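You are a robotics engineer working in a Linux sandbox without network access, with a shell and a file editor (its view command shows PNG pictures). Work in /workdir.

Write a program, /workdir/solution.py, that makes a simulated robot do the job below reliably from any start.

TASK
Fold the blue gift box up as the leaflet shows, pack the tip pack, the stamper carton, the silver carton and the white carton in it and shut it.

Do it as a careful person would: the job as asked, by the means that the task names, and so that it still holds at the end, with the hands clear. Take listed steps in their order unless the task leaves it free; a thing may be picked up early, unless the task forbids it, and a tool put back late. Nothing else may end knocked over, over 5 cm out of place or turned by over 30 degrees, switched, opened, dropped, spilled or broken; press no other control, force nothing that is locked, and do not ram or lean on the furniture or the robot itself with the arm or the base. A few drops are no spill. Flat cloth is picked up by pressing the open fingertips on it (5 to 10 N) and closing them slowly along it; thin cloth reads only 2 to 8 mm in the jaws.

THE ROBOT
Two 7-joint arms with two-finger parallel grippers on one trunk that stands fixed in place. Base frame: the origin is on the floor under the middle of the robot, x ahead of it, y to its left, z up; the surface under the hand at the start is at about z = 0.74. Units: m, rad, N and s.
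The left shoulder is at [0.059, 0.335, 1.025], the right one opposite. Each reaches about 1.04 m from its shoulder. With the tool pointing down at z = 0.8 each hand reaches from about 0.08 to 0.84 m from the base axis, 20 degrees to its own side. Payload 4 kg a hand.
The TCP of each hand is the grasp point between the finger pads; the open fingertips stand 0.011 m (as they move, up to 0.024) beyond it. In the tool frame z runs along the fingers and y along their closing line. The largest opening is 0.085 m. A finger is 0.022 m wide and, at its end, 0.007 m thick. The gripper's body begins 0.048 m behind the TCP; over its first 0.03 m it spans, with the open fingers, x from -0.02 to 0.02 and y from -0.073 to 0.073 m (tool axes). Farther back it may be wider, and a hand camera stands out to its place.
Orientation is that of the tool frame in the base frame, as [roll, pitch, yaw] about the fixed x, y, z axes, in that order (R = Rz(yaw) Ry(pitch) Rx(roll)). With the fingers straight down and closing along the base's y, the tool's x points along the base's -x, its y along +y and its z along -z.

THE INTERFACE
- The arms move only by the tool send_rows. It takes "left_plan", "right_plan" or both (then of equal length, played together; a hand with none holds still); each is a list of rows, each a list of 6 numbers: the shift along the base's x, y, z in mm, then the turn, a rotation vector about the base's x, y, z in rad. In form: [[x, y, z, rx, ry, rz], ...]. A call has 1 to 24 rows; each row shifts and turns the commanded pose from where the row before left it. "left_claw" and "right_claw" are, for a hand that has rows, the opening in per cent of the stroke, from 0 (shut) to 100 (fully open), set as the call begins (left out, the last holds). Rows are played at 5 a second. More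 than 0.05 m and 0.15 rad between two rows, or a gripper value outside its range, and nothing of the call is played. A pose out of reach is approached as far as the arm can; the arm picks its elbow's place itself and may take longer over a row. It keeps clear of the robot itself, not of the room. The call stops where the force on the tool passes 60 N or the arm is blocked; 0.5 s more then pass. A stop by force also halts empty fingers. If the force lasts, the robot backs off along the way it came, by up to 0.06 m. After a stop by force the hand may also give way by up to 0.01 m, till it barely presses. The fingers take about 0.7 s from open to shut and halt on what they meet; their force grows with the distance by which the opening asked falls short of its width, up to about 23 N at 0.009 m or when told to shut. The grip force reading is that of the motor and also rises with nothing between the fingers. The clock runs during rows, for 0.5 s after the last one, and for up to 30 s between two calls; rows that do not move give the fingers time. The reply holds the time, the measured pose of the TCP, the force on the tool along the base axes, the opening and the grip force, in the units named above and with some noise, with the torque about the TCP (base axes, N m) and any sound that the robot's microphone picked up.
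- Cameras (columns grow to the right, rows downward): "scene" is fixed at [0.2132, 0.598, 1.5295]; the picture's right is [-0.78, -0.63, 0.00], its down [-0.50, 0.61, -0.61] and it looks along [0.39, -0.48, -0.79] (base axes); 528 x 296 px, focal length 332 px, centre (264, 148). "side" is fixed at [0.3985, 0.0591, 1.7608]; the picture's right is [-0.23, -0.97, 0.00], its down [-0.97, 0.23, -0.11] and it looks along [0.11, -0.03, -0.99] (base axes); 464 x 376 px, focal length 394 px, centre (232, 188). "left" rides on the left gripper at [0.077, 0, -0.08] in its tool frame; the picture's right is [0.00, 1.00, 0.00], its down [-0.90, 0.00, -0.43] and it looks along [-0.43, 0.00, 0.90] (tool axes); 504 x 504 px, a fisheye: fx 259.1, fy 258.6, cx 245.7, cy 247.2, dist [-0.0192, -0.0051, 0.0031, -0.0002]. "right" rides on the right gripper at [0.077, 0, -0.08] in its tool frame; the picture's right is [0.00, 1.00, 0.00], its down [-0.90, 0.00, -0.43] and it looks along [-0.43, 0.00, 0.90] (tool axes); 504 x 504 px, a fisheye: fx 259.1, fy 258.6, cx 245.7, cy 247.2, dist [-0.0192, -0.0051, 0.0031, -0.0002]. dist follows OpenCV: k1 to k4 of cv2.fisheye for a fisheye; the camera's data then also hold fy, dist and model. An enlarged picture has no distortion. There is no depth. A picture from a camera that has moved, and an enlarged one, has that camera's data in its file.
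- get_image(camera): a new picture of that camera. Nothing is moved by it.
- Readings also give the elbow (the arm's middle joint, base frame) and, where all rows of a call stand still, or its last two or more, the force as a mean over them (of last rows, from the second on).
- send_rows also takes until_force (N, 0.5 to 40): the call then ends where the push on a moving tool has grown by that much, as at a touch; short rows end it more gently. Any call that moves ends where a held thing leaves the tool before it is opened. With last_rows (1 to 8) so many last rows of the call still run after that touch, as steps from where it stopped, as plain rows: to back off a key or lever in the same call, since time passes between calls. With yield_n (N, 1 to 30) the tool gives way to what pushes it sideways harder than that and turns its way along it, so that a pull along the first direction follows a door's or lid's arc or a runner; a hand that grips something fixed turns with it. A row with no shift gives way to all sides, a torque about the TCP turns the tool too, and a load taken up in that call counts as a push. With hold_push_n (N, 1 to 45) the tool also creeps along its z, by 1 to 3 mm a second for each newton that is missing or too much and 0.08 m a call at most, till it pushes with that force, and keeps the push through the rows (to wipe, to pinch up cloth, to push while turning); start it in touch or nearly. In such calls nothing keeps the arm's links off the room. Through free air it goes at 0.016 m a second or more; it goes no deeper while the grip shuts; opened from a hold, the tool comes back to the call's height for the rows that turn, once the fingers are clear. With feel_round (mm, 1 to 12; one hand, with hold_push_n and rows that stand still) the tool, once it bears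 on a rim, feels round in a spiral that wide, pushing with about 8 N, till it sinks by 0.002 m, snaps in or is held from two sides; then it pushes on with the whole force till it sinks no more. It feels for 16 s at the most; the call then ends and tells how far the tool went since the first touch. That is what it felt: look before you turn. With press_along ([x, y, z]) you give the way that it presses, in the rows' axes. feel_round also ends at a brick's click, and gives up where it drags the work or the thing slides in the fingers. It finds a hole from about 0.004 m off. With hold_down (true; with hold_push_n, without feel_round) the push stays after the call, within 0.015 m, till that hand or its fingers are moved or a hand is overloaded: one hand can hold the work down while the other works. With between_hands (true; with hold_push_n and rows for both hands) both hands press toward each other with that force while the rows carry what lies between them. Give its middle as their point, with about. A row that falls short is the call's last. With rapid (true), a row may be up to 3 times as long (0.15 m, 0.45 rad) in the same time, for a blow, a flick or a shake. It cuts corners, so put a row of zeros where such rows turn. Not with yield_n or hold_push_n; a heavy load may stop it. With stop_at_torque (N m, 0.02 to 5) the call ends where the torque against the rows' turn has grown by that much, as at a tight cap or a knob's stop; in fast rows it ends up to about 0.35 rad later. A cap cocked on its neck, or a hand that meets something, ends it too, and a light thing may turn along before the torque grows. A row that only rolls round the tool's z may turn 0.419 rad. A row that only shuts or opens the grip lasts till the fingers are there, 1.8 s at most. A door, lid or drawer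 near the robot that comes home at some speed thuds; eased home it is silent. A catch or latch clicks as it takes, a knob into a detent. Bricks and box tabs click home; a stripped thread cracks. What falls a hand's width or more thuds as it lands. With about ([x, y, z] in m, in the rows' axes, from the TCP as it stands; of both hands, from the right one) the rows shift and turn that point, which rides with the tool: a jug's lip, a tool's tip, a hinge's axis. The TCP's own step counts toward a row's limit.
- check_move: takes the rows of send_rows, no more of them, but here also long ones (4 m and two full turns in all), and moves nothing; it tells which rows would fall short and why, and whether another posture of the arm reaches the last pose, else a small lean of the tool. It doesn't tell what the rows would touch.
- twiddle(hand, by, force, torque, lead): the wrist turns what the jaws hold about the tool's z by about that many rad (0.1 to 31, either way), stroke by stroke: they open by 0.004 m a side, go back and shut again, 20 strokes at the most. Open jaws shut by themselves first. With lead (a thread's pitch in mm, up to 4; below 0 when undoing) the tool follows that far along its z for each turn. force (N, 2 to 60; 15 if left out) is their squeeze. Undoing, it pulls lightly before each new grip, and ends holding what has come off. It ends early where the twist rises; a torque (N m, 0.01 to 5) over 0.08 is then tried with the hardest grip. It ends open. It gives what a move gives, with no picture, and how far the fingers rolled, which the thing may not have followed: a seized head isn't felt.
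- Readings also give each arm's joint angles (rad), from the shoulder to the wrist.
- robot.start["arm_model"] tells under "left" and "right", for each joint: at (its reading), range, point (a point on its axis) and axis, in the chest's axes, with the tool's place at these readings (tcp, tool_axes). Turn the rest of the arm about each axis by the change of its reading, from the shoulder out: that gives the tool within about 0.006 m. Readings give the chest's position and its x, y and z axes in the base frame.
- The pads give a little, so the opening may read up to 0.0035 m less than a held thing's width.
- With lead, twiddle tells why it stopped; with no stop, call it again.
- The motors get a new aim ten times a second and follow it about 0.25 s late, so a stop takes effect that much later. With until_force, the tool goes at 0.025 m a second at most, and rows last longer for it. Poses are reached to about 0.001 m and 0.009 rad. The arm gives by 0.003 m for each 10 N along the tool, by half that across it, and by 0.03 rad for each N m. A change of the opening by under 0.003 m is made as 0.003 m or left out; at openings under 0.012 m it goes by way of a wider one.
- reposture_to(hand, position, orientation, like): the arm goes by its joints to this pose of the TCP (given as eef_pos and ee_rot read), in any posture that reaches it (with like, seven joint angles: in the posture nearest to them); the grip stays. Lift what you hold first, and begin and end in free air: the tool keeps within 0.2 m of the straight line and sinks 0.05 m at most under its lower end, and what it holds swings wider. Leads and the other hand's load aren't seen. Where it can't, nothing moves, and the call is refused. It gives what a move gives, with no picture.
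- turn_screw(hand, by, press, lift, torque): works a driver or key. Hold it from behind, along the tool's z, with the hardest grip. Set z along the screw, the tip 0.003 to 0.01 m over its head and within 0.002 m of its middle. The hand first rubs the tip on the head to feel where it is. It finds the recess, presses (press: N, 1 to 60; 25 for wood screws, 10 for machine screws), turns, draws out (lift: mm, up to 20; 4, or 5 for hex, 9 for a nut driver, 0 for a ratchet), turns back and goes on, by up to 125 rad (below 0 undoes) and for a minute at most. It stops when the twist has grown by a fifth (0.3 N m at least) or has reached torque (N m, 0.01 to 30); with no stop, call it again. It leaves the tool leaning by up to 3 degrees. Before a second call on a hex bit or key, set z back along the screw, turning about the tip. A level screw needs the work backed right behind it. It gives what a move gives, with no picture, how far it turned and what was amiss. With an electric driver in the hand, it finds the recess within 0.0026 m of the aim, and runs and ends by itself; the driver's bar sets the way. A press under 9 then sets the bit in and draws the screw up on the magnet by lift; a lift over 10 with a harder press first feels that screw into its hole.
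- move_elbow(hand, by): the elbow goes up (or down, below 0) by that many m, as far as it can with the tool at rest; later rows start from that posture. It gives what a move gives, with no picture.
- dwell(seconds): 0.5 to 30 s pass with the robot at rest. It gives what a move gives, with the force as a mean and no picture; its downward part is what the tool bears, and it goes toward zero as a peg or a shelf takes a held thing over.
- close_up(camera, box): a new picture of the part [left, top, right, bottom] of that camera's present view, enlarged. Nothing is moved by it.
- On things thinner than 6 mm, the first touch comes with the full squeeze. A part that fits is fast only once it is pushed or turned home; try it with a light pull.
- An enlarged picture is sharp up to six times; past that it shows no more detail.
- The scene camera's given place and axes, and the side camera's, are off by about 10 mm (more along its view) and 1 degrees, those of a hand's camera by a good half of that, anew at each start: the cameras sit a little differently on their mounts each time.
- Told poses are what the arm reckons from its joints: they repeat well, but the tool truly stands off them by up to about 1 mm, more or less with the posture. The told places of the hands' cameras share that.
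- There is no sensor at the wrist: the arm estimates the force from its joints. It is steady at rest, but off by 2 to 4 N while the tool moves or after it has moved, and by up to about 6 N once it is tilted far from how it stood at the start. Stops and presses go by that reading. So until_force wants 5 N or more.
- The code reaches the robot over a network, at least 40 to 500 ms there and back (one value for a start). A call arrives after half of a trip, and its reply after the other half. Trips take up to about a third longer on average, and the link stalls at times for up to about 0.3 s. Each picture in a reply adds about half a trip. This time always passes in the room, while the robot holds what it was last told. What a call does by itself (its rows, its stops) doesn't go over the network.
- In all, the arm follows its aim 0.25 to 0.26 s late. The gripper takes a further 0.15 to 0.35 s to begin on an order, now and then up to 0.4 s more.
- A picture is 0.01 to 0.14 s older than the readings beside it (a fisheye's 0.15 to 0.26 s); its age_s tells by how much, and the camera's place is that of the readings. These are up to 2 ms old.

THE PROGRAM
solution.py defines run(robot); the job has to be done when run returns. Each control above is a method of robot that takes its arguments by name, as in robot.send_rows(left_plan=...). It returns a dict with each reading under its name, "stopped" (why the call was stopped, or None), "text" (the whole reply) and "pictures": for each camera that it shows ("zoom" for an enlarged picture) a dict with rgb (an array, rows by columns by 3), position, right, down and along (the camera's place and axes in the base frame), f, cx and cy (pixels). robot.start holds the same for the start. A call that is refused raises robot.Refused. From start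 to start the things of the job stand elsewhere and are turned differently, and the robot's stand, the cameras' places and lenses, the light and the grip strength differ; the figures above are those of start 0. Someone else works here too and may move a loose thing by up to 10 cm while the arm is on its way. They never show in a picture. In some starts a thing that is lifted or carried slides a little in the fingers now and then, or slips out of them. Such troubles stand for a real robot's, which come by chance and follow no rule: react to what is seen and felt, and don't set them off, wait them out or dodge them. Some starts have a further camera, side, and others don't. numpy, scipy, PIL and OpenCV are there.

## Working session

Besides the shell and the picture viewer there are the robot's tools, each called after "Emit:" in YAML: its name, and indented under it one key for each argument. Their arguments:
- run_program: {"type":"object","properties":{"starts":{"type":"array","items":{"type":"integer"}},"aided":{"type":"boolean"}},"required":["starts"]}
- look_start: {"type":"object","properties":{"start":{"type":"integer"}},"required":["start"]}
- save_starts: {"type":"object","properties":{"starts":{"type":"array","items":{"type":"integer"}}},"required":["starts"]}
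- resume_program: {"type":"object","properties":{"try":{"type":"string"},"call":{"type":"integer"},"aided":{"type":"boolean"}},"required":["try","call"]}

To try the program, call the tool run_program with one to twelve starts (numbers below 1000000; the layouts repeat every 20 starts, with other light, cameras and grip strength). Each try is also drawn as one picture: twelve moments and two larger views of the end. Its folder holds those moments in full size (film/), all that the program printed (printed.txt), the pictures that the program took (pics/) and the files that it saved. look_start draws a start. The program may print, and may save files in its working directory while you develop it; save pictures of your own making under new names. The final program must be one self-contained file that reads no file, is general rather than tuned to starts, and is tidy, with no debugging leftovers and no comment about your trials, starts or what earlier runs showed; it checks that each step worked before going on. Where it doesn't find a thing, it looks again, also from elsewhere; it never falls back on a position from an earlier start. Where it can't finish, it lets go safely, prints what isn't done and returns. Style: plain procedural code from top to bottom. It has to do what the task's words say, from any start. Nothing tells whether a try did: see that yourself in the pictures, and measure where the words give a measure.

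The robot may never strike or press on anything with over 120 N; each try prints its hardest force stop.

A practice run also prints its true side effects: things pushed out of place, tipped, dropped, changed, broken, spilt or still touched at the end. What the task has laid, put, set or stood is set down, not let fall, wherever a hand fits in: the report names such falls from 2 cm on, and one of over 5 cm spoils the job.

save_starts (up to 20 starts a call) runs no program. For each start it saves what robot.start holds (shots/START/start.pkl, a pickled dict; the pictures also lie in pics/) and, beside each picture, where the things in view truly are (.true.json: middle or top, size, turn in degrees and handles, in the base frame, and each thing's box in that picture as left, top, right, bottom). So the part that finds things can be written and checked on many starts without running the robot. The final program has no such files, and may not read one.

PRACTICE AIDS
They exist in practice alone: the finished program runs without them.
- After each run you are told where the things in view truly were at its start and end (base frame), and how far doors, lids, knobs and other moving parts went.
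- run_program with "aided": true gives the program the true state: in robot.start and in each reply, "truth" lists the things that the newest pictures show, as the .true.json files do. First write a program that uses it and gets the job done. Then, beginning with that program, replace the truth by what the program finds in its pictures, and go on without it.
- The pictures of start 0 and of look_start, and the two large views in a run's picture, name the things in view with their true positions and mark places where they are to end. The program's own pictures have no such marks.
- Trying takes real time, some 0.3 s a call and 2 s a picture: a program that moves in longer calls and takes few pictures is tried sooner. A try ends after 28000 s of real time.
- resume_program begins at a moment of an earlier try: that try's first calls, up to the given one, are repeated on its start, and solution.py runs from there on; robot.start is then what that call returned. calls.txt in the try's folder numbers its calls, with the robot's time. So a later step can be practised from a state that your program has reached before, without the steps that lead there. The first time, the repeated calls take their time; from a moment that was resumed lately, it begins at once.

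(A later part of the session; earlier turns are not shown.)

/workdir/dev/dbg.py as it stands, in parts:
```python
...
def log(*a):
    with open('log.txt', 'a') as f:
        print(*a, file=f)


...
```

Emit:
run_program:
  starts: [20,21,22,24,26,27,29,30]
  aided: true

```text
start 20: the program ran to its end; ended at 809 s after 412 calls; force stops 0; side effects: none; picture: runs/056_start20/film.png
truly, at the start (base frame, m): blue gift box middle [0.487, 0.172, 0.741], turned -14.0 degrees; tip pack middle [0.653, -0.097, 0.756], turned 130.0 degrees; blue gift box inside top [0.488, 0.174, 0.743], turned -14.0 degrees; stamper carton middle [0.599, -0.147, 0.76], turned 133.0 degrees; silver carton middle [0.55, -0.193, 0.759], turned 131.0 degrees; white carton middle [0.503, -0.237, 0.759], turned 132.0 degrees; blue gift box front wall middle [0.465, 0.084, 0.741], turned to -0.0 degrees (shut 90.0, open 0.0); blue gift box left side middle [0.385, 0.198, 0.741], turned to -0.0 degrees (shut 90.0, open 0.0); blue gift box left front ear middle [0.362, 0.108, 0.741], turned to -0.0 degrees (shut 90.0, open 0.0); blue gift box wall top middle [0.458, 0.058, 0.741], turned to -0.0 degrees (shut 90.0, open 0.0); blue gift box inner wall middle [0.452, 0.032, 0.741], turned to 0.0 degrees (shut 90.0, open 0.0); blue gift box back wall middle [0.509, 0.26, 0.741], turned to -0.0 degrees (shut 90.0, open 0.0); blue gift box left back ear middle [0.407, 0.285, 0.741], turned to 0.0 degrees (shut 90.0, open 0.0); blue gift box right side middle [0.59, 0.147, 0.741], turned to -0.0 degrees (shut 90.0, open 0.0); blue gift box right front ear middle [0.567, 0.057, 0.741], turned to -0.0 degrees (shut 90.0, open 0.0); blue gift box right back ear middle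 [0.611, 0.234, 0.741], turned to 0.0 degrees (shut 90.0, open 0.0)
truly, at the end (base frame, m): blue gift box middle [0.499, 0.167, 0.741], turned -10.0 degrees; tip pack middle [0.481, 0.175, 0.751], turned 80.0 degrees; blue gift box inside top [0.499, 0.168, 0.743], turned -10.0 degrees; stamper carton middle [0.522, 0.164, 0.755], turned 80.0 degrees; silver carton middle [0.446, 0.176, 0.754], turned 79.0 degrees; white carton middle [0.555, 0.156, 0.754], turned 80.0 degrees; blue gift box wall top middle [0.488, 0.104, 0.789], turned to 92.5 degrees (shut 90.0, open 0.0); blue gift box lid flap middle [0.49, 0.112, 0.773], turned to 88.0 degrees (shut 90.0, open 0.0); blue gift box lid middle [0.5, 0.174, 0.791], turned to 91.3 degrees (shut 90.0, open 0.0); blue gift box front wall middle [0.488, 0.101, 0.766], turned to 89.4 degrees (shut 90.0, open 0.0); blue gift box inner wall middle [0.489, 0.108, 0.766], turned to 86.7 degrees (shut 90.0, open 0.0); blue gift box right front ear middle [0.54, 0.095, 0.766], turned to 89.6 degrees (shut 90.0, open 0.0); blue gift box left front ear middle [0.436, 0.113, 0.766], turned to 89.6 degrees (shut 90.0, open 0.0); blue gift box back wall middle [0.51, 0.233, 0.766], turned to 87.2 degrees (shut 90.0, open 0.0); blue gift box left back ear middle [0.456, 0.239, 0.766], turned to 89.4 degrees (shut 90.0, open 0.0); blue gift box right back ear middle [0.564, 0.22, 0.766], turned to 89.4 degrees (shut 90.0, open 0.0)
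truly, parts that move: blue gift box front wall turns from 90 (shut) to 0 (open) degrees: -0 at the start, -0.2 to 90.6 on the way, 89.4 at the end; blue gift box left side turns from 90 (shut) to 0 (open) degrees: -0 at the start, -0 to 145.7 on the way, 89.6 at the end; blue gift box left front ear turns from 90 (shut) to 0 (open) degrees: -0 at the start, -25.6 to 144.2 on the way, 89.6 at the end; blue gift box wall top turns from 90 (shut) to 0 (open) degrees: -0 at the start, -1.9 to 94.9 on the way, 92.5 at the end; blue gift box inner wall turns from 90 (shut) to 0 (open) degrees: 0 at the start, 0 to 125.6 on the way, 86.7 at the end; blue gift box back wall turns from 90 (shut) to 0 (open) degrees: -0 at the start, -1 to 90.5 on the way, 87.2 at the end; blue gift box left back ear turns from 90 (shut) to 0 (open) degrees: 0 at the start, -25.6 to 144 on the way, 89.4 at the end; blue gift box right side turns from 90 (shut) to 0 (open) degrees: -0 at the start, -0 to 141.4 on the way, 89.6 at the end

start 21: the program ran to its end; ended at 828 s after 413 calls; force stops 0; side effects: none; picture: runs/056_start21/film.png
truly, at the start (base frame, m): blue gift box middle [0.504, 0.174, 0.741], turned -7.0 degrees; tip pack middle [0.504, -0.108, 0.756], turned 167.0 degrees; blue gift box inside top [0.504, 0.176, 0.743], turned -7.0 degrees; stamper carton middle [0.491, -0.18, 0.76], turned 170.0 degrees; silver carton middle [0.48, -0.247, 0.759], turned 168.0 degrees; white carton middle [0.469, -0.31, 0.759], turned 169.0 degrees; blue gift box front wall middle [0.493, 0.084, 0.741], turned to -0.0 degrees (shut 90.0, open 0.0); blue gift box wall top middle [0.49, 0.057, 0.741], turned to -0.0 degrees (shut 90.0, open 0.0); blue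 gift box right front ear middle [0.598, 0.07, 0.741], turned to -0.0 degrees (shut 90.0, open 0.0); blue gift box right side middle [0.609, 0.162, 0.741], turned to -0.0 degrees (shut 90.0, open 0.0); blue gift box inner wall middle [0.487, 0.03, 0.741], turned to 0.0 degrees (shut 90.0, open 0.0); cream parts board middle [0.486, -0.211, 0.744], turned 170.0 degrees; blue gift box back wall middle [0.514, 0.264, 0.741], turned to -0.0 degrees (shut 90.0, open 0.0); blue gift box left front ear middle [0.388, 0.094, 0.741], turned to -0.0 degrees (shut 90.0, open 0.0); blue gift box left side middle [0.399, 0.186, 0.741], turned to -0.0 degrees (shut 90.0, open 0.0); blue gift box right back ear middle [0.619, 0.252, 0.741], turned to 0.0 degrees (shut 90.0, open 0.0)
truly, at the end (base frame, m): blue gift box middle [0.499, 0.178, 0.741], turned -9.0 degrees; tip pack middle [0.48, 0.187, 0.751], turned -98.0 degrees; blue gift box inside top [0.499, 0.18, 0.743], turned -9.0 degrees; stamper carton middle [0.522, 0.177, 0.755], turned -99.0 degrees; silver carton middle [0.443, 0.188, 0.754], turned -99.0 degrees; white carton middle [0.554, 0.17, 0.754], turned -99.0 degrees; blue gift box wall top middle [0.489, 0.115, 0.789], turned to 92.6 degrees (shut 90.0, open 0.0); blue gift box lid flap middle [0.49, 0.124, 0.773], turned to 88.1 degrees (shut 90.0, open 0.0); blue gift box lid middle [0.5, 0.185, 0.791], turned to 91.2 degrees (shut 90.0, open 0.0); blue gift box front wall middle [0.489, 0.112, 0.766], turned to 89.4 degrees (shut 90.0, open 0.0); blue gift box inner wall middle [0.49, 0.119, 0.766], turned to 86.6 degrees (shut 90.0, open 0.0); blue gift box left front ear middle [0.437, 0.123, 0.766], turned to 89.6 degrees (shut 90.0, open 0.0); blue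 gift box right front ear middle [0.541, 0.108, 0.766], turned to 89.6 degrees (shut 90.0, open 0.0); blue gift box back wall middle [0.509, 0.245, 0.766], turned to 87.2 degrees (shut 90.0, open 0.0); blue gift box right back ear middle [0.562, 0.233, 0.766], turned to 89.4 degrees (shut 90.0, open 0.0); blue gift box left back ear middle [0.454, 0.249, 0.766], turned to 89.4 degrees (shut 90.0, open 0.0)
truly, parts that move: blue gift box front wall turns from 90 (shut) to 0 (open) degrees: -0 at the start, -0.2 to 90.6 on the way, 89.4 at the end; blue gift box wall top turns from 90 (shut) to 0 (open) degrees: -0 at the start, -1.5 to 94.9 on the way, 92.6 at the end; blue gift box right front ear turns from 90 (shut) to 0 (open) degrees: -0 at the start, -13.7 to 145.3 on the way, 89.6 at the end; blue gift box right side turns from 90 (shut) to 0 (open) degrees: -0 at the start, -0 to 141.1 on the way, 89.5 at the end; blue gift box inner wall turns from 90 (shut) to 0 (open) degrees: 0 at the start, 0 to 126.6 on the way, 86.6 at the end; blue gift box back wall turns from 90 (shut) to 0 (open) degrees: -0 at the start, -0.8 to 90.5 on the way, 87.2 at the end; blue gift box left front ear turns from 90 (shut) to 0 (open) degrees: -0 at the start, -23.8 to 143.9 on the way, 89.6 at the end; blue gift box left side turns from 90 (shut) to 0 (open) degrees: -0 at the start, -0 to 145 on the way, 89.5 at the end

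start 22: the program crashed; ended at 807 s after 360 calls; force stops 0; side effects: none; picture: runs/056_start22/film.png
truly, at the start (base frame, m): blue gift box middle [0.393, 0.083, 0.741], turned -71.0 degrees; tip pack middle [0.651, -0.12, 0.756], turned 85.0 degrees; blue gift box inside top [0.394, 0.084, 0.743], turned -71.0 degrees; stamper carton middle [0.578, -0.117, 0.76], turned 88.0 degrees; silver carton middle [0.511, -0.115, 0.759], turned 86.0 degrees; white carton middle [0.447, -0.112, 0.759], turned 87.0 degrees; cream parts board middle [0.547, -0.116, 0.744], turned 88.0 degrees; blue gift box back wall middle [0.479, 0.112, 0.741], turned to -0.0 degrees (shut 90.0, open 0.0); blue gift box left back ear middle [0.444, 0.212, 0.741], turned to 0.0 degrees (shut 90.0, open 0.0); blue gift box left side middle [0.359, 0.183, 0.741], turned to -0.0 degrees (shut 90.0, open 0.0); blue gift box lid middle [0.56, 0.14, 0.741], turned to -0.0 degrees (shut 90.0, open 0.0); blue gift box right back ear middle [0.512, 0.012, 0.741], turned to 0.0 degrees (shut 90.0, open 0.0); blue gift box right side middle [0.427, -0.017, 0.741], turned to -0.0 degrees (shut 90.0, open 0.0); blue gift box left lid wing middle [0.532, 0.231, 0.741], turned to 0.0 degrees (shut 90.0, open 0.0); blue gift box front wall middle [0.307, 0.054, 0.741], turned to -0.0 degrees (shut 90.0, open 0.0); blue gift box right lid wing middle [0.593, 0.051, 0.741], turned to 0.0 degrees (shut 90.0, open 0.0)
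truly, at the end (base frame, m): blue gift box middle [0.499, 0.193, 0.741], turned -9.0 degrees; tip pack middle [0.461, 0.107, 0.773], turned 81.0 degrees; blue gift box inside top [0.499, 0.195, 0.743], turned -9.0 degrees; stamper carton middle [0.578, -0.117, 0.76], turned 88.0 degrees; silver carton middle [0.511, -0.115, 0.759], turned 86.0 degrees; white carton middle [0.447, -0.112, 0.759], turned 87.0 degrees; blue gift box wall top middle [0.489, 0.13, 0.789], turned to 92.4 degrees (shut 90.0, open 0.0); blue gift box front wall middle [0.488, 0.127, 0.766], turned to 89.4 degrees (shut 90.0, open 0.0); blue gift box inner wall middle [0.49, 0.134, 0.766], turned to 86.8 degrees (shut 90.0, open 0.0); blue gift box left front ear middle [0.437, 0.138, 0.766], turned to 89.6 degrees (shut 90.0, open 0.0); blue gift box right front ear middle [0.541, 0.122, 0.766], turned to 89.6 degrees (shut 90.0, open 0.0); blue gift box left side middle [0.418, 0.206, 0.766], turned to 89.5 degrees (shut 90.0, open 0.0); blue gift box right side middle [0.58, 0.18, 0.766], turned to 89.5 degrees (shut 90.0, open 0.0); blue gift box lid flap middle [0.533, 0.413, 0.834], turned to 58.3 degrees (shut 90.0, open 0.0); blue gift box left back ear middle [0.455, 0.266, 0.766], turned to 84.3 degrees (shut 90.0, open 0.0); blue gift box right back ear middle [0.563, 0.249, 0.766], turned to 85.3 degrees (shut 90.0, open 0.0)
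truly, parts that move: blue gift box back wall turns from 90 (shut) to 0 (open) degrees: -0 at the start, -0.8 to 86.1 on the way, 25.4 at the end; blue gift box left back ear turns from 90 (shut) to 0 (open) degrees: 0 at the start, -27.9 to 146.7 on the way, 84.3 at the end; blue gift box left side turns from 90 (shut) to 0 (open) degrees: -0 at the start, -0 to 146.6 on the way, 89.5 at the end; blue gift box lid turns from 90 (shut) to 0 (open) degrees: -0 at the start, -0.9 to 0.3 on the way, -0.1 at the end; blue gift box right back ear turns from 90 (shut) to 0 (open) degrees: 0 at the start, -20.3 to 148.9 on the way, 85.3 at the end; blue gift box right side turns from 90 (shut) to 0 (open) degrees: -0 at the start, -0 to 143.7 on the way, 89.5 at the end; blue gift box left lid wing turns from 90 (shut) to 0 (open) degrees: 0 at the start, 0 to 152.8 on the way, 88.9 at the end; blue gift box front wall turns from 90 (shut) to 0 (open) degrees: -0 at the start, -0.3 to 91.5 on the way, 89.4 at the end
Traceback (most recent call last):
  File "solution.py", line 1016, in run
    pack_all()
    ~~~~~~~~^^
  File "solution.py", line 925, in pack_all
    pack(name)
    ~~~~^^^^^^
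  File "solution.py", line 909, in pack
    place, size = find_item(name)
                  ~~~~~~~~~^^^^^^
  File "solution.py", line 854, in find_item
    raise Trouble(f"the {name} isn't to be seen")
          ^^^^^^^
NameError: name 'Trouble' is not defined

During handling of the above exception, another exception occurred:

Traceback (most recent call last):
  File "solution.py", line 1022, in run
    except (Trouble, robot.Refused) as trouble:
            ^^^^^^^
NameError: name 'Trouble' is not defined

start 24: the program ran to its end; ended at 752 s after 413 calls; force stops 0; side effects: none; picture: runs/056_start24/film.png
truly, at the start (base frame, m): blue gift box middle [0.44, 0.144, 0.741], turned -33.0 degrees; tip pack middle [0.384, -0.127, 0.756], turned -152.0 degrees; blue gift box inside top [0.441, 0.145, 0.743], turned -33.0 degrees; stamper carton middle [0.422, -0.19, 0.76], turned -149.0 degrees; silver carton middle [0.457, -0.248, 0.759], turned -151.0 degrees; white carton middle [0.49, -0.303, 0.759], turned -150.0 degrees; cream parts board middle [0.438, -0.217, 0.744], turned -149.0 degrees; blue gift box front wall middle [0.39, 0.067, 0.741], turned to -0.0 degrees (shut 90.0, open 0.0); blue gift box right front ear middle [0.478, 0.009, 0.741], turned to -0.0 degrees (shut 90.0, open 0.0); blue gift box right side middle [0.528, 0.086, 0.741], turned to -0.0 degrees (shut 90.0, open 0.0); blue gift box wall top middle [0.375, 0.044, 0.741], turned to -0.0 degrees (shut 90.0, open 0.0); blue gift box inner wall middle [0.361, 0.022, 0.741], turned to 0.0 degrees (shut 90.0, open 0.0); blue gift box back wall middle [0.489, 0.22, 0.741], turned to -0.0 degrees (shut 90.0, open 0.0); blue gift box right back ear middle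 [0.577, 0.162, 0.741], turned to 0.0 degrees (shut 90.0, open 0.0); blue gift box left front ear middle [0.301, 0.123, 0.741], turned to -0.0 degrees (shut 90.0, open 0.0); blue gift box left side middle [0.351, 0.201, 0.741], turned to -0.0 degrees (shut 90.0, open 0.0)
truly, at the end (base frame, m): blue gift box middle [0.498, 0.168, 0.741], turned -9.0 degrees; tip pack middle [0.48, 0.175, 0.751], turned -99.0 degrees; stamper carton middle [0.521, 0.166, 0.755], turned -99.0 degrees; silver carton middle [0.442, 0.176, 0.754], turned -99.0 degrees; white carton middle [0.552, 0.158, 0.754], turned -99.0 degrees; blue gift box wall top middle [0.488, 0.105, 0.789], turned to 92.4 degrees (shut 90.0, open 0.0); blue gift box lid middle [0.499, 0.175, 0.791], turned to 91.5 degrees (shut 90.0, open 0.0); blue gift box lid flap middle [0.489, 0.113, 0.773], turned to 87.9 degrees (shut 90.0, open 0.0); blue gift box front wall middle [0.488, 0.101, 0.766], turned to 89.4 degrees (shut 90.0, open 0.0); blue gift box inner wall middle [0.489, 0.109, 0.766], turned to 86.8 degrees (shut 90.0, open 0.0); blue gift box left front ear middle [0.436, 0.113, 0.766], turned to 89.6 degrees (shut 90.0, open 0.0); blue gift box right front ear middle [0.54, 0.097, 0.766], turned to 89.6 degrees (shut 90.0, open 0.0); blue gift box back wall middle [0.509, 0.234, 0.766], turned to 87.2 degrees (shut 90.0, open 0.0); blue gift box left back ear middle [0.454, 0.239, 0.766], turned to 89.4 degrees (shut 90.0, open 0.0); blue gift box left lid wing middle [0.422, 0.184, 0.773], turned to 88.4 degrees (shut 90.0, open 0.0); blue gift box left side middle [0.417, 0.18, 0.766], turned to 89.5 degrees (shut 90.0, open 0.0)
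truly, parts that move: blue gift box front wall turns from 90 (shut) to 0 (open) degrees: -0 at the start, -0.2 to 90.6 on the way, 89.4 at the end; blue gift box right front ear turns from 90 (shut) to 0 (open) degrees: -0 at the start, -20.8 to 142.1 on the way, 89.6 at the end; blue gift box right side turns from 90 (shut) to 0 (open) degrees: -0 at the start, -0 to 143.9 on the way, 89.5 at the end; blue gift box wall top turns from 90 (shut) to 0 (open) degrees: -0 at the start, -1 to 94.8 on the way, 92.4 at the end; blue gift box inner wall turns from 90 (shut) to 0 (open) degrees: 0 at the start, 0 to 127.1 on the way, 86.8 at the end; blue gift box back wall turns from 90 (shut) to 0 (open) degrees: -0 at the start, -1.2 to 90.5 on the way, 87.2 at the end; blue gift box right back ear turns from 90 (shut) to 0 (open) degrees: 0 at the start, -20.7 to 146.5 on the way, 89.4 at the end; blue gift box left front ear turns from 90 (shut) to 0 (open) degrees: -0 at the start, -21 to 143.8 on the way, 89.6 at the end

start 26: the program ran to its end; ended at 820 s after 412 calls; force stops 0; side effects: none; picture: runs/056_start26/film.png
truly, at the start (base frame, m): blue gift box middle [0.469, 0.144, 0.741], turned -29.0 degrees; tip pack middle [0.45, -0.114, 0.756], turned -100.0 degrees; blue gift box inside top [0.469, 0.146, 0.743], turned -29.0 degrees; stamper carton middle [0.522, -0.123, 0.76], turned -97.0 degrees; silver carton middle [0.589, -0.132, 0.759], turned -99.0 degrees; white carton middle [0.653, -0.14, 0.759], turned -98.0 degrees; blue gift box back wall middle [0.513, 0.224, 0.741], turned to -0.0 degrees (shut 90.0, open 0.0); blue gift box left back ear middle [0.42, 0.274, 0.741], turned to 0.0 degrees (shut 90.0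, open 0.0); blue gift box lid middle [0.554, 0.299, 0.741], turned to -0.0 degrees (shut 90.0, open 0.0); blue gift box left side middle [0.376, 0.195, 0.741], turned to -0.0 degrees (shut 90.0, open 0.0); blue gift box left lid wing middle [0.472, 0.347, 0.741], turned to 0.0 degrees (shut 90.0, open 0.0); blue gift box right back ear middle [0.605, 0.172, 0.741], turned to 0.0 degrees (shut 90.0, open 0.0); blue gift box right lid wing middle [0.638, 0.255, 0.741], turned to 0.0 degrees (shut 90.0, open 0.0); blue gift box right side middle [0.561, 0.093, 0.741], turned to -0.0 degrees (shut 90.0, open 0.0); blue gift box lid flap middle [0.593, 0.369, 0.741], turned to -0.0 degrees (shut 90.0, open 0.0); cream parts board middle [0.554, -0.127, 0.744], turned -97.0 degrees
truly, at the end (base frame, m): blue gift box middle [0.502, 0.176, 0.741], turned -9.0 degrees; tip pack middle [0.482, 0.184, 0.751], turned -99.0 degrees; blue gift box inside top [0.502, 0.178, 0.743], turned -9.0 degrees; stamper carton middle [0.524, 0.175, 0.755], turned -99.0 degrees; silver carton middle [0.447, 0.184, 0.754], turned -99.0 degrees; white carton middle [0.557, 0.168, 0.754], turned -99.0 degrees; blue gift box wall top middle [0.492, 0.113, 0.789], turned to 92.6 degrees (shut 90.0, open 0.0); blue gift box lid flap middle [0.493, 0.122, 0.773], turned to 88.1 degrees (shut 90.0, open 0.0); blue gift box lid middle [0.503, 0.183, 0.791], turned to 91.2 degrees (shut 90.0, open 0.0); blue gift box front wall middle [0.491, 0.11, 0.766], turned to 89.4 degrees (shut 90.0, open 0.0); blue gift box inner wall middle [0.492, 0.117, 0.766], turned to 86.6 degrees (shut 90.0, open 0.0); blue gift box left front ear middle [0.44, 0.122, 0.766], turned to 89.6 degrees (shut 90.0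, open 0.0); blue gift box right front ear middle [0.543, 0.105, 0.766], turned to 89.6 degrees (shut 90.0, open 0.0); blue gift box back wall middle [0.513, 0.243, 0.766], turned to 87.2 degrees (shut 90.0, open 0.0); blue gift box right back ear middle [0.566, 0.23, 0.766], turned to 89.4 degrees (shut 90.0, open 0.0); blue gift box left back ear middle [0.458, 0.248, 0.766], turned to 89.4 degrees (shut 90.0, open 0.0)
truly, parts that move: blue gift box back wall turns from 90 (shut) to 0 (open) degrees: -0 at the start, -0.9 to 90.5 on the way, 87.2 at the end; blue gift box left back ear turns from 90 (shut) to 0 (open) degrees: 0 at the start, -25.3 to 147.8 on the way, 89.4 at the end; blue gift box lid turns from 90 (shut) to 0 (open) degrees: -0 at the start, -0.9 to 91.2 on the way, 91.2 at the end; blue gift box left side turns from 90 (shut) to 0 (open) degrees: -0 at the start, -0 to 145.5 on the way, 89.5 at the end; blue gift box left lid wing turns from 90 (shut) to 0 (open) degrees: 0 at the start, 0 to 153.8 on the way, 89 at the end; blue gift box right back ear turns from 90 (shut) to 0 (open) degrees: 0 at the start, -23 to 145.1 on the way, 89.4 at the end; blue gift box right lid wing turns from 90 (shut) to 0 (open) degrees: 0 at the start, 0 to 147.8 on the way, 87.7 at the end; blue gift box right side turns from 90 (shut) to 0 (open) degrees: -0 at the start, -0 to 144.7 on the way, 89.5 at the end

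start 27: the program ran to its end; ended at 780 s after 412 calls; force stops 0; side effects: none; picture: runs/056_start27/film.png
truly, at the start (base frame, m): blue gift box middle [0.569, 0.174, 0.741], turned -76.0 degrees; tip pack middle [0.588, -0.099, 0.756], turned -150.0 degrees; blue gift box inside top [0.571, 0.175, 0.743], turned -76.0 degrees; stamper carton middle [0.628, -0.161, 0.76], turned -147.0 degrees; silver carton middle [0.665, -0.217, 0.759], turned -149.0 degrees; white carton middle [0.7, -0.271, 0.759], turned -148.0 degrees; blue gift box front wall middle [0.481, 0.152, 0.741], turned to -0.0 degrees (shut 90.0, open 0.0); blue gift box wall top middle [0.455, 0.145, 0.741], turned to -0.0 degrees (shut 90.0, open 0.0); blue gift box inner wall middle [0.429, 0.138, 0.741], turned to 0.0 degrees (shut 90.0, open 0.0); blue gift box left front ear middle [0.454, 0.254, 0.741], turned to -0.0 degrees (shut 90.0, open 0.0); blue gift box left side middle [0.543, 0.277, 0.741], turned to -0.0 degrees (shut 90.0, open 0.0); blue gift box right front ear middle [0.506, 0.049, 0.741], turned to -0.0 degrees (shut 90.0, open 0.0); blue gift box right side middle [0.596, 0.072, 0.741], turned to -0.0 degrees (shut 90.0, open 0.0); blue gift box back wall middle [0.657, 0.197, 0.741], turned to -0.0 degrees (shut 90.0, open 0.0); cream parts board middle [0.645, -0.187, 0.744], turned -147.0 degrees; blue gift box left back ear middle [0.63, 0.299, 0.741], turned to 0.0 degrees (shut 90.0, open 0.0)
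truly, at the end (base frame, m): blue gift box middle [0.501, 0.168, 0.741], turned -10.0 degrees; tip pack middle [0.481, 0.174, 0.751], turned -100.0 degrees; blue gift box inside top [0.502, 0.169, 0.743], turned -10.0 degrees; stamper carton middle [0.522, 0.165, 0.755], turned -100.0 degrees; silver carton middle [0.444, 0.176, 0.754], turned -100.0 degrees; white carton middle [0.56, 0.157, 0.754], turned -100.0 degrees; blue gift box wall top middle [0.491, 0.105, 0.789], turned to 92.6 degrees (shut 90.0, open 0.0); blue gift box lid flap middle [0.492, 0.113, 0.774], turned to 88.3 degrees (shut 90.0, open 0.0); blue gift box lid middle [0.503, 0.175, 0.791], turned to 91.0 degrees (shut 90.0, open 0.0); blue gift box front wall middle [0.49, 0.102, 0.766], turned to 89.4 degrees (shut 90.0, open 0.0); blue gift box inner wall middle [0.491, 0.109, 0.766], turned to 86.5 degrees (shut 90.0, open 0.0); blue gift box left front ear middle [0.439, 0.114, 0.766], turned to 89.6 degrees (shut 90.0, open 0.0); blue gift box right front ear middle [0.542, 0.096, 0.766], turned to 89.6 degrees (shut 90.0, open 0.0); blue gift box back wall middle [0.513, 0.235, 0.766], turned to 87.2 degrees (shut 90.0, open 0.0); blue gift box right back ear middle [0.566, 0.221, 0.766], turned to 89.4 degrees (shut 90.0, open 0.0); blue gift box left back ear middle [0.458, 0.24, 0.766], turned to 89.4 degrees (shut 90.0, open 0.0)
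truly, parts that move: blue gift box front wall turns from 90 (shut) to 0 (open) degrees: -0 at the start, -0.2 to 90.6 on the way, 89.4 at the end; blue gift box wall top turns from 90 (shut) to 0 (open) degrees: -0 at the start, -2 to 94.8 on the way, 92.6 at the end; blue gift box inner wall turns from 90 (shut) to 0 (open) degrees: 0 at the start, 0 to 124.5 on the way, 86.5 at the end; blue gift box left front ear turns from 90 (shut) to 0 (open) degrees: -0 at the start, -18.6 to 143.1 on the way, 89.6 at the end; blue gift box left side turns from 90 (shut) to 0 (open) degrees: -0 at the start, -0 to 143 on the way, 89.5 at the end; blue gift box right front ear turns from 90 (shut) to 0 (open) degrees: -0 at the start, -19.4 to 142.8 on the way, 89.6 at the end; blue gift box right side turns from 90 (shut) to 0 (open) degrees: -0 at the start, -0 to 143.3 on the way, 89.5 at the end; blue gift box back wall turns from 90 (shut) to 0 (open) degrees: -0 at the start, -0.8 to 90.5 on the way, 87.2 at the end

start 29: the program ran to its end; ended at 792 s after 426 calls; force stops 0; side effects: none; picture: runs/056_start29/film.png
truly, at the start (base frame, m): blue gift box middle [0.423, 0.1, 0.741], turned -7.0 degrees; tip pack middle [0.722, -0.133, 0.756], turned 98.0 degrees; blue gift box inside top [0.423, 0.101, 0.743], turned -7.0 degrees; stamper carton middle [0.65, -0.146, 0.76], turned 101.0 degrees; silver carton middle [0.583, -0.159, 0.759], turned 99.0 degrees; white carton middle [0.521, -0.171, 0.759], turned 100.0 degrees; blue gift box back wall middle [0.433, 0.19, 0.741], turned to -0.0 degrees (shut 90.0, open 0.0); blue gift box right side middle [0.528, 0.088, 0.741], turned to -0.0 degrees (shut 90.0, open 0.0); blue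 gift box right back ear middle [0.538, 0.177, 0.741], turned to 0.0 degrees (shut 90.0, open 0.0); blue gift box front wall middle [0.412, 0.01, 0.741], turned to -0.0 degrees (shut 90.0, open 0.0); blue gift box left side middle [0.318, 0.112, 0.741], turned to -0.0 degrees (shut 90.0, open 0.0); blue gift box wall top middle [0.409, -0.018, 0.741], turned to -0.0 degrees (shut 90.0, open 0.0); blue gift box right front ear middle [0.517, -0.004, 0.741], turned to -0.0 degrees (shut 90.0, open 0.0); blue gift box left back ear middle [0.328, 0.202, 0.741], turned to 0.0 degrees (shut 90.0, open 0.0); blue gift box lid middle [0.443, 0.275, 0.741], turned to -0.0 degrees (shut 90.0, open 0.0); blue gift box inner wall middle [0.406, -0.044, 0.741], turned to 0.0 degrees (shut 90.0, open 0.0)
truly, at the end (base frame, m): blue gift box middle [0.497, 0.168, 0.741], turned -9.0 degrees; tip pack middle [0.478, 0.177, 0.751], turned 81.0 degrees; stamper carton middle [0.519, 0.169, 0.755], turned 81.0 degrees; silver carton middle [0.441, 0.179, 0.754], turned 81.0 degrees; white carton middle [0.552, 0.163, 0.754], turned 81.0 degrees; blue gift box wall top middle [0.487, 0.105, 0.789], turned to 92.0 degrees (shut 90.0, open 0.0); blue gift box lid middle [0.498, 0.175, 0.79], turned to 92.4 degrees (shut 90.0, open 0.0); blue gift box lid flap middle [0.489, 0.113, 0.77], turned to 87.1 degrees (shut 90.0, open 0.0); blue gift box front wall middle [0.487, 0.102, 0.766], turned to 89.4 degrees (shut 90.0, open 0.0); blue gift box inner wall middle [0.488, 0.109, 0.766], turned to 87.1 degrees (shut 90.0, open 0.0); blue gift box left front ear middle [0.435, 0.113, 0.766], turned to 89.6 degrees (shut 90.0, open 0.0); blue gift box right front ear middle [0.539,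 0.097, 0.766], turned to 89.6 degrees (shut 90.0, open 0.0); blue gift box back wall middle [0.507, 0.235, 0.766], turned to 87.3 degrees (shut 90.0, open 0.0); blue gift box right back ear middle [0.56, 0.223, 0.766], turned to 89.4 degrees (shut 90.0, open 0.0); blue gift box left back ear middle [0.452, 0.239, 0.766], turned to 89.4 degrees (shut 90.0, open 0.0); blue gift box left lid wing middle [0.421, 0.184, 0.772], turned to 88.6 degrees (shut 90.0, open 0.0)
truly, parts that move: blue gift box back wall turns from 90 (shut) to 0 (open) degrees: -0 at the start, -0.8 to 90.5 on the way, 87.3 at the end; blue gift box right side turns from 90 (shut) to 0 (open) degrees: -0 at the start, -0 to 141.8 on the way, 89.5 at the end; blue gift box right back ear turns from 90 (shut) to 0 (open) degrees: 0 at the start, -15.5 to 144.1 on the way, 89.4 at the end; blue gift box front wall turns from 90 (shut) to 0 (open) degrees: -0 at the start, -0.2 to 90.6 on the way, 89.4 at the end; blue gift box left side turns from 90 (shut) to 0 (open) degrees: -0 at the start, -0 to 142.5 on the way, 89.5 at the end; blue gift box wall top turns from 90 (shut) to 0 (open) degrees: -0 at the start, -2 to 94.6 on the way, 92 at the end; blue gift box right front ear turns from 90 (shut) to 0 (open) degrees: -0 at the start, -15.6 to 145.3 on the way, 89.6 at the end; blue gift box left back ear turns from 90 (shut) to 0 (open) degrees: 0 at the start, -17.3 to 145.5 on the way, 89.4 at the end

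start 30: the program crashed; ended at 6 s after 4 calls; force stops 0; side effects: none; picture: runs/056_start30/film.png
truly, at the start (base frame, m): blue gift box middle [0.562, 0.174, 0.741], turned 28.0 degrees; tip pack middle [0.603, -0.08, 0.756], turned -154.0 degrees; blue gift box inside top [0.561, 0.176, 0.743], turned 28.0 degrees; stamper carton middle [0.638, -0.144, 0.76], turned -151.0 degrees; silver carton middle [0.67, -0.203, 0.759], turned -153.0 degrees; white carton middle [0.701, -0.259, 0.759], turned -152.0 degrees; blue gift box back wall middle [0.519, 0.254, 0.741], turned to -0.0 degrees (shut 90.0, open 0.0); blue gift box left side middle [0.469, 0.124, 0.741], turned to -0.0 degrees (shut 90.0, open 0.0); blue gift box left back ear middle [0.426, 0.204, 0.741], turned to 0.0 degrees (shut 90.0, open 0.0); blue gift box front wall middle [0.605, 0.094, 0.741], turned to -0.0 degrees (shut 90.0, open 0.0); blue gift box lid middle [0.478, 0.329, 0.741], turned to -0.0 degrees (shut 90.0, open 0.0); blue gift box left front ear middle [0.513, 0.043, 0.741], turned to -0.0 degrees (shut 90.0, open 0.0); blue gift box right side middle [0.655, 0.224, 0.741], turned to -0.0 degrees (shut 90.0, open 0.0); blue gift box left lid wing middle [0.393, 0.287, 0.741], turned to 0.0 degrees (shut 90.0, open 0.0); blue gift box right back ear middle [0.612, 0.303, 0.741], turned to 0.0 degrees (shut 90.0, open 0.0); blue gift box wall top middle [0.618, 0.07, 0.741], turned to -0.0 degrees (shut 90.0, open 0.0)
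truly, at the end (base frame, m): blue gift box middle [0.562, 0.174, 0.741], turned 28.0 degrees; tip pack middle [0.603, -0.08, 0.756], turned -154.0 degrees; blue gift box inside top [0.561, 0.176, 0.743], turned 28.0 degrees; stamper carton middle [0.638, -0.144, 0.76], turned -151.0 degrees; silver carton middle [0.67, -0.203, 0.759], turned -153.0 degrees; white carton middle [0.701, -0.259, 0.759], turned -152.0 degrees; blue gift box left side middle [0.469, 0.124, 0.741], turned to -0.0 degrees (shut 90.0, open 0.0); blue gift box left front ear middle [0.513, 0.043, 0.741], turned to -0.0 degrees (shut 90.0, open 0.0); blue gift box left back ear middle [0.426, 0.204, 0.741], turned to 0.0 degrees (shut 90.0, open 0.0); blue gift box front wall middle [0.605, 0.094, 0.741], turned to -0.0 degrees (shut 90.0, open 0.0); blue gift box wall top middle [0.618, 0.07, 0.741], turned to -0.0 degrees (shut 90.0, open 0.0); blue gift box inner wall middle [0.63, 0.046, 0.741], turned to 0.0 degrees (shut 90.0, open 0.0); cream parts board middle [0.653, -0.172, 0.744], turned -151.0 degrees; blue gift box back wall middle [0.519, 0.254, 0.741], turned to -0.0 degrees (shut 90.0, open 0.0); blue gift box left lid wing middle [0.393, 0.287, 0.741], turned to 0.0 degrees (shut 90.0, open 0.0); blue gift box right side middle [0.655, 0.224, 0.741], turned to -0.0 degrees (shut 90.0, open 0.0)
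truly, parts that move: blue gift box back wall turns from 90 (shut) to 0 (open) degrees: -0 at the start, -0 to -0 on the way, -0 at the end; blue gift box left side turns from 90 (shut) to 0 (open) degrees: -0 at the start, -0 to -0 on the way, -0 at the end; blue gift box left back ear turns from 90 (shut) to 0 (open) degrees: 0 at the start, 0 to 0 on the way, 0 at the end; blue gift box front wall turns from 90 (shut) to 0 (open) degrees: -0 at the start, -0 to -0 on the way, -0 at the end; blue gift box lid turns from 90 (shut) to 0 (open) degrees: -0 at the start, -0 to -0 on the way, -0 at the end; blue gift box left front ear turns from 90 (shut) to 0 (open) degrees: -0 at the start, -0 to -0 on the way, -0 at the end; blue gift box right side turns from 90 (shut) to 0 (open) degrees: -0 at the start, -0 to -0 on the way, -0 at the end; blue gift box left lid wing turns from 90 (shut) to 0 (open) degrees: 0 at the start, 0 to 0 on the way, 0 at the end
Traceback (most recent call last):
  File "solution.py", line 1011, in run
    survey()
    ~~~~~~^^
  File "solution.py", line 497, in survey
    move_both([x, y, z, -spin, 0, 0], [x + 10, y - 270, z, spin, 0, 0], 85, rest=2)
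    ~~~~~~~~~^^^^^^^^^^^^^^^^^^^^^^^^^^^^^^^^^^^^^^^^^^^^^^^^^^^^^^^^^^^^^^^^^^^^^^
  File "solution.py", line 118, in move_both
    require(move({"left": [left], "right": [right]}, dict.fromkeys(HANDS, gap), **options))
    ~~~~~~~^^^^^^^^^^^^^^^^^^^^^^^^^^^^^^^^^^^^^^^^^^^^^^^^^^^^^^^^^^^^^^^^^^^^^^^^^^^^^^^^
  File "solution.py", line 108, in require
    raise RuntimeError(f"a move was stopped: {stopped}")
RuntimeError: a move was stopped: stopped in row 8 (right hand): the arm was blocked (upper arm on something outside); the commanded pose is now the measured one

During handling of the above exception, another exception occurred:

Traceback (most recent call last):
  File "solution.py", line 1022, in run
    except (Trouble, robot.Refused) as trouble:
            ^^^^^^^
NameError: name 'Trouble' is not defined
```

```bash
cd /workdir && cat > sum.sh <<'E'
#!/bin/bash
# sum.sh [batch]: short summary of a batch
cd /workdir/runs; n=${1:-$(ls | tail -1 | cut -d_ -f1)}; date
for d in ${n}_*; do echo "## $d: $(grep -E '^==' $d/log.txt | sed -E 's/== //; s/ \(call ([0-9]+),.*/ \1/' | awk '{c=$NF; $NF=""; if(NR>1) printf "%s ", c-p; p=c}')"; grep -E '>>|!!|Not done|missed|left the' $d/log.txt | grep -v 'heard: click, click' | cut -c1-170 | uniq -c; grep -A3 Traceback $d/printed.txt; tail -2 $d/log.txt | cut -c1-170; done
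E
chmod +x sum.sh; ./sum.sh
```

```text
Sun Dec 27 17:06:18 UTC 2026
## 056_start20: 28 18 27 8 8 23 8 41 19 27 26 11 9 26 8 25 20 20 20 27 
808s   look [499.2 167.  -10.1] [178, 68] box[-0.2 -0. ] 0.1 t0 LID=100/91
== end (call 412, 808s)
## 056_start21: 28 18 27 8 8 23 8 41 19 27 26 11 9 26 8 26 20 20 20 27 
827s   look [499.1 177.9  -8.7] [186, 124] box[-0.1  0.1] -0.3 t0 LID=100/91
== end (call 413, 827s)
## 056_start22: 29 18 27 8 8 23 8 42 19 27 26 11 9 26 8 
      1 721s carried stopped in row 6 (right hand): the held thing left the tool; the commanded pose is now the measured one r:[-25.4 -30.9  64.1] F[ 2.  0. -1.] g58.5 |  box[ 2.
Traceback (most recent call last):
  File "solution.py", line 1016, in run
    pack_all()
    ~~~~~~~~^^
--
Traceback (most recent call last):
## 056_start24: 28 18 27 8 8 23 8 41 19 27 26 11 9 26 8 25 20 20 20 27 
752s   look [498.2 166.6  -9.4] [158, 131] box[-0.4  1.3] 0.4 t0 LID=100/92
== end (call 413, 752s)
## 056_start26: 28 18 27 8 8 23 8 41 19 27 26 11 9 26 8 25 20 20 20 27 
819s   look [501.7 176.5  -9.4] [155, 139] box[ 0.4 -0.4] 0.4 t0 LID=100/91
== end (call 412, 819s)
## 056_start27: 28 18 27 8 8 24 8 41 19 27 26 11 9 26 8 25 20 20 19 27 
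779s   look [501.4 167.4  -9.9] [156, 123] box[-0.4  0.5] -0.1 t0 LID=100/91
== end (call 412, 779s)
## 056_start29: 28 18 27 8 8 23 8 54 19 27 26 11 9 26 8 25 20 20 20 27 
791s   look [496.6 169.3  -8.6] [149, 129] box[ 0.6 -1.3] -0.4 t0 LID=100/92
== end (call 426, 791s)
## 056_start30: 
      1    >> the right upper arm leant on something, up to 46 N
      1    >> stops so far: 1
      1    >> stopped in row 8 (right hand): the arm was blocked (upper arm on something outside); the commanded pose is now the measured one
Traceback (most recent call last):
  File "solution.py", line 1011, in run
    survey()
    ~~~~~~^^
--
Traceback (most recent call last):
```

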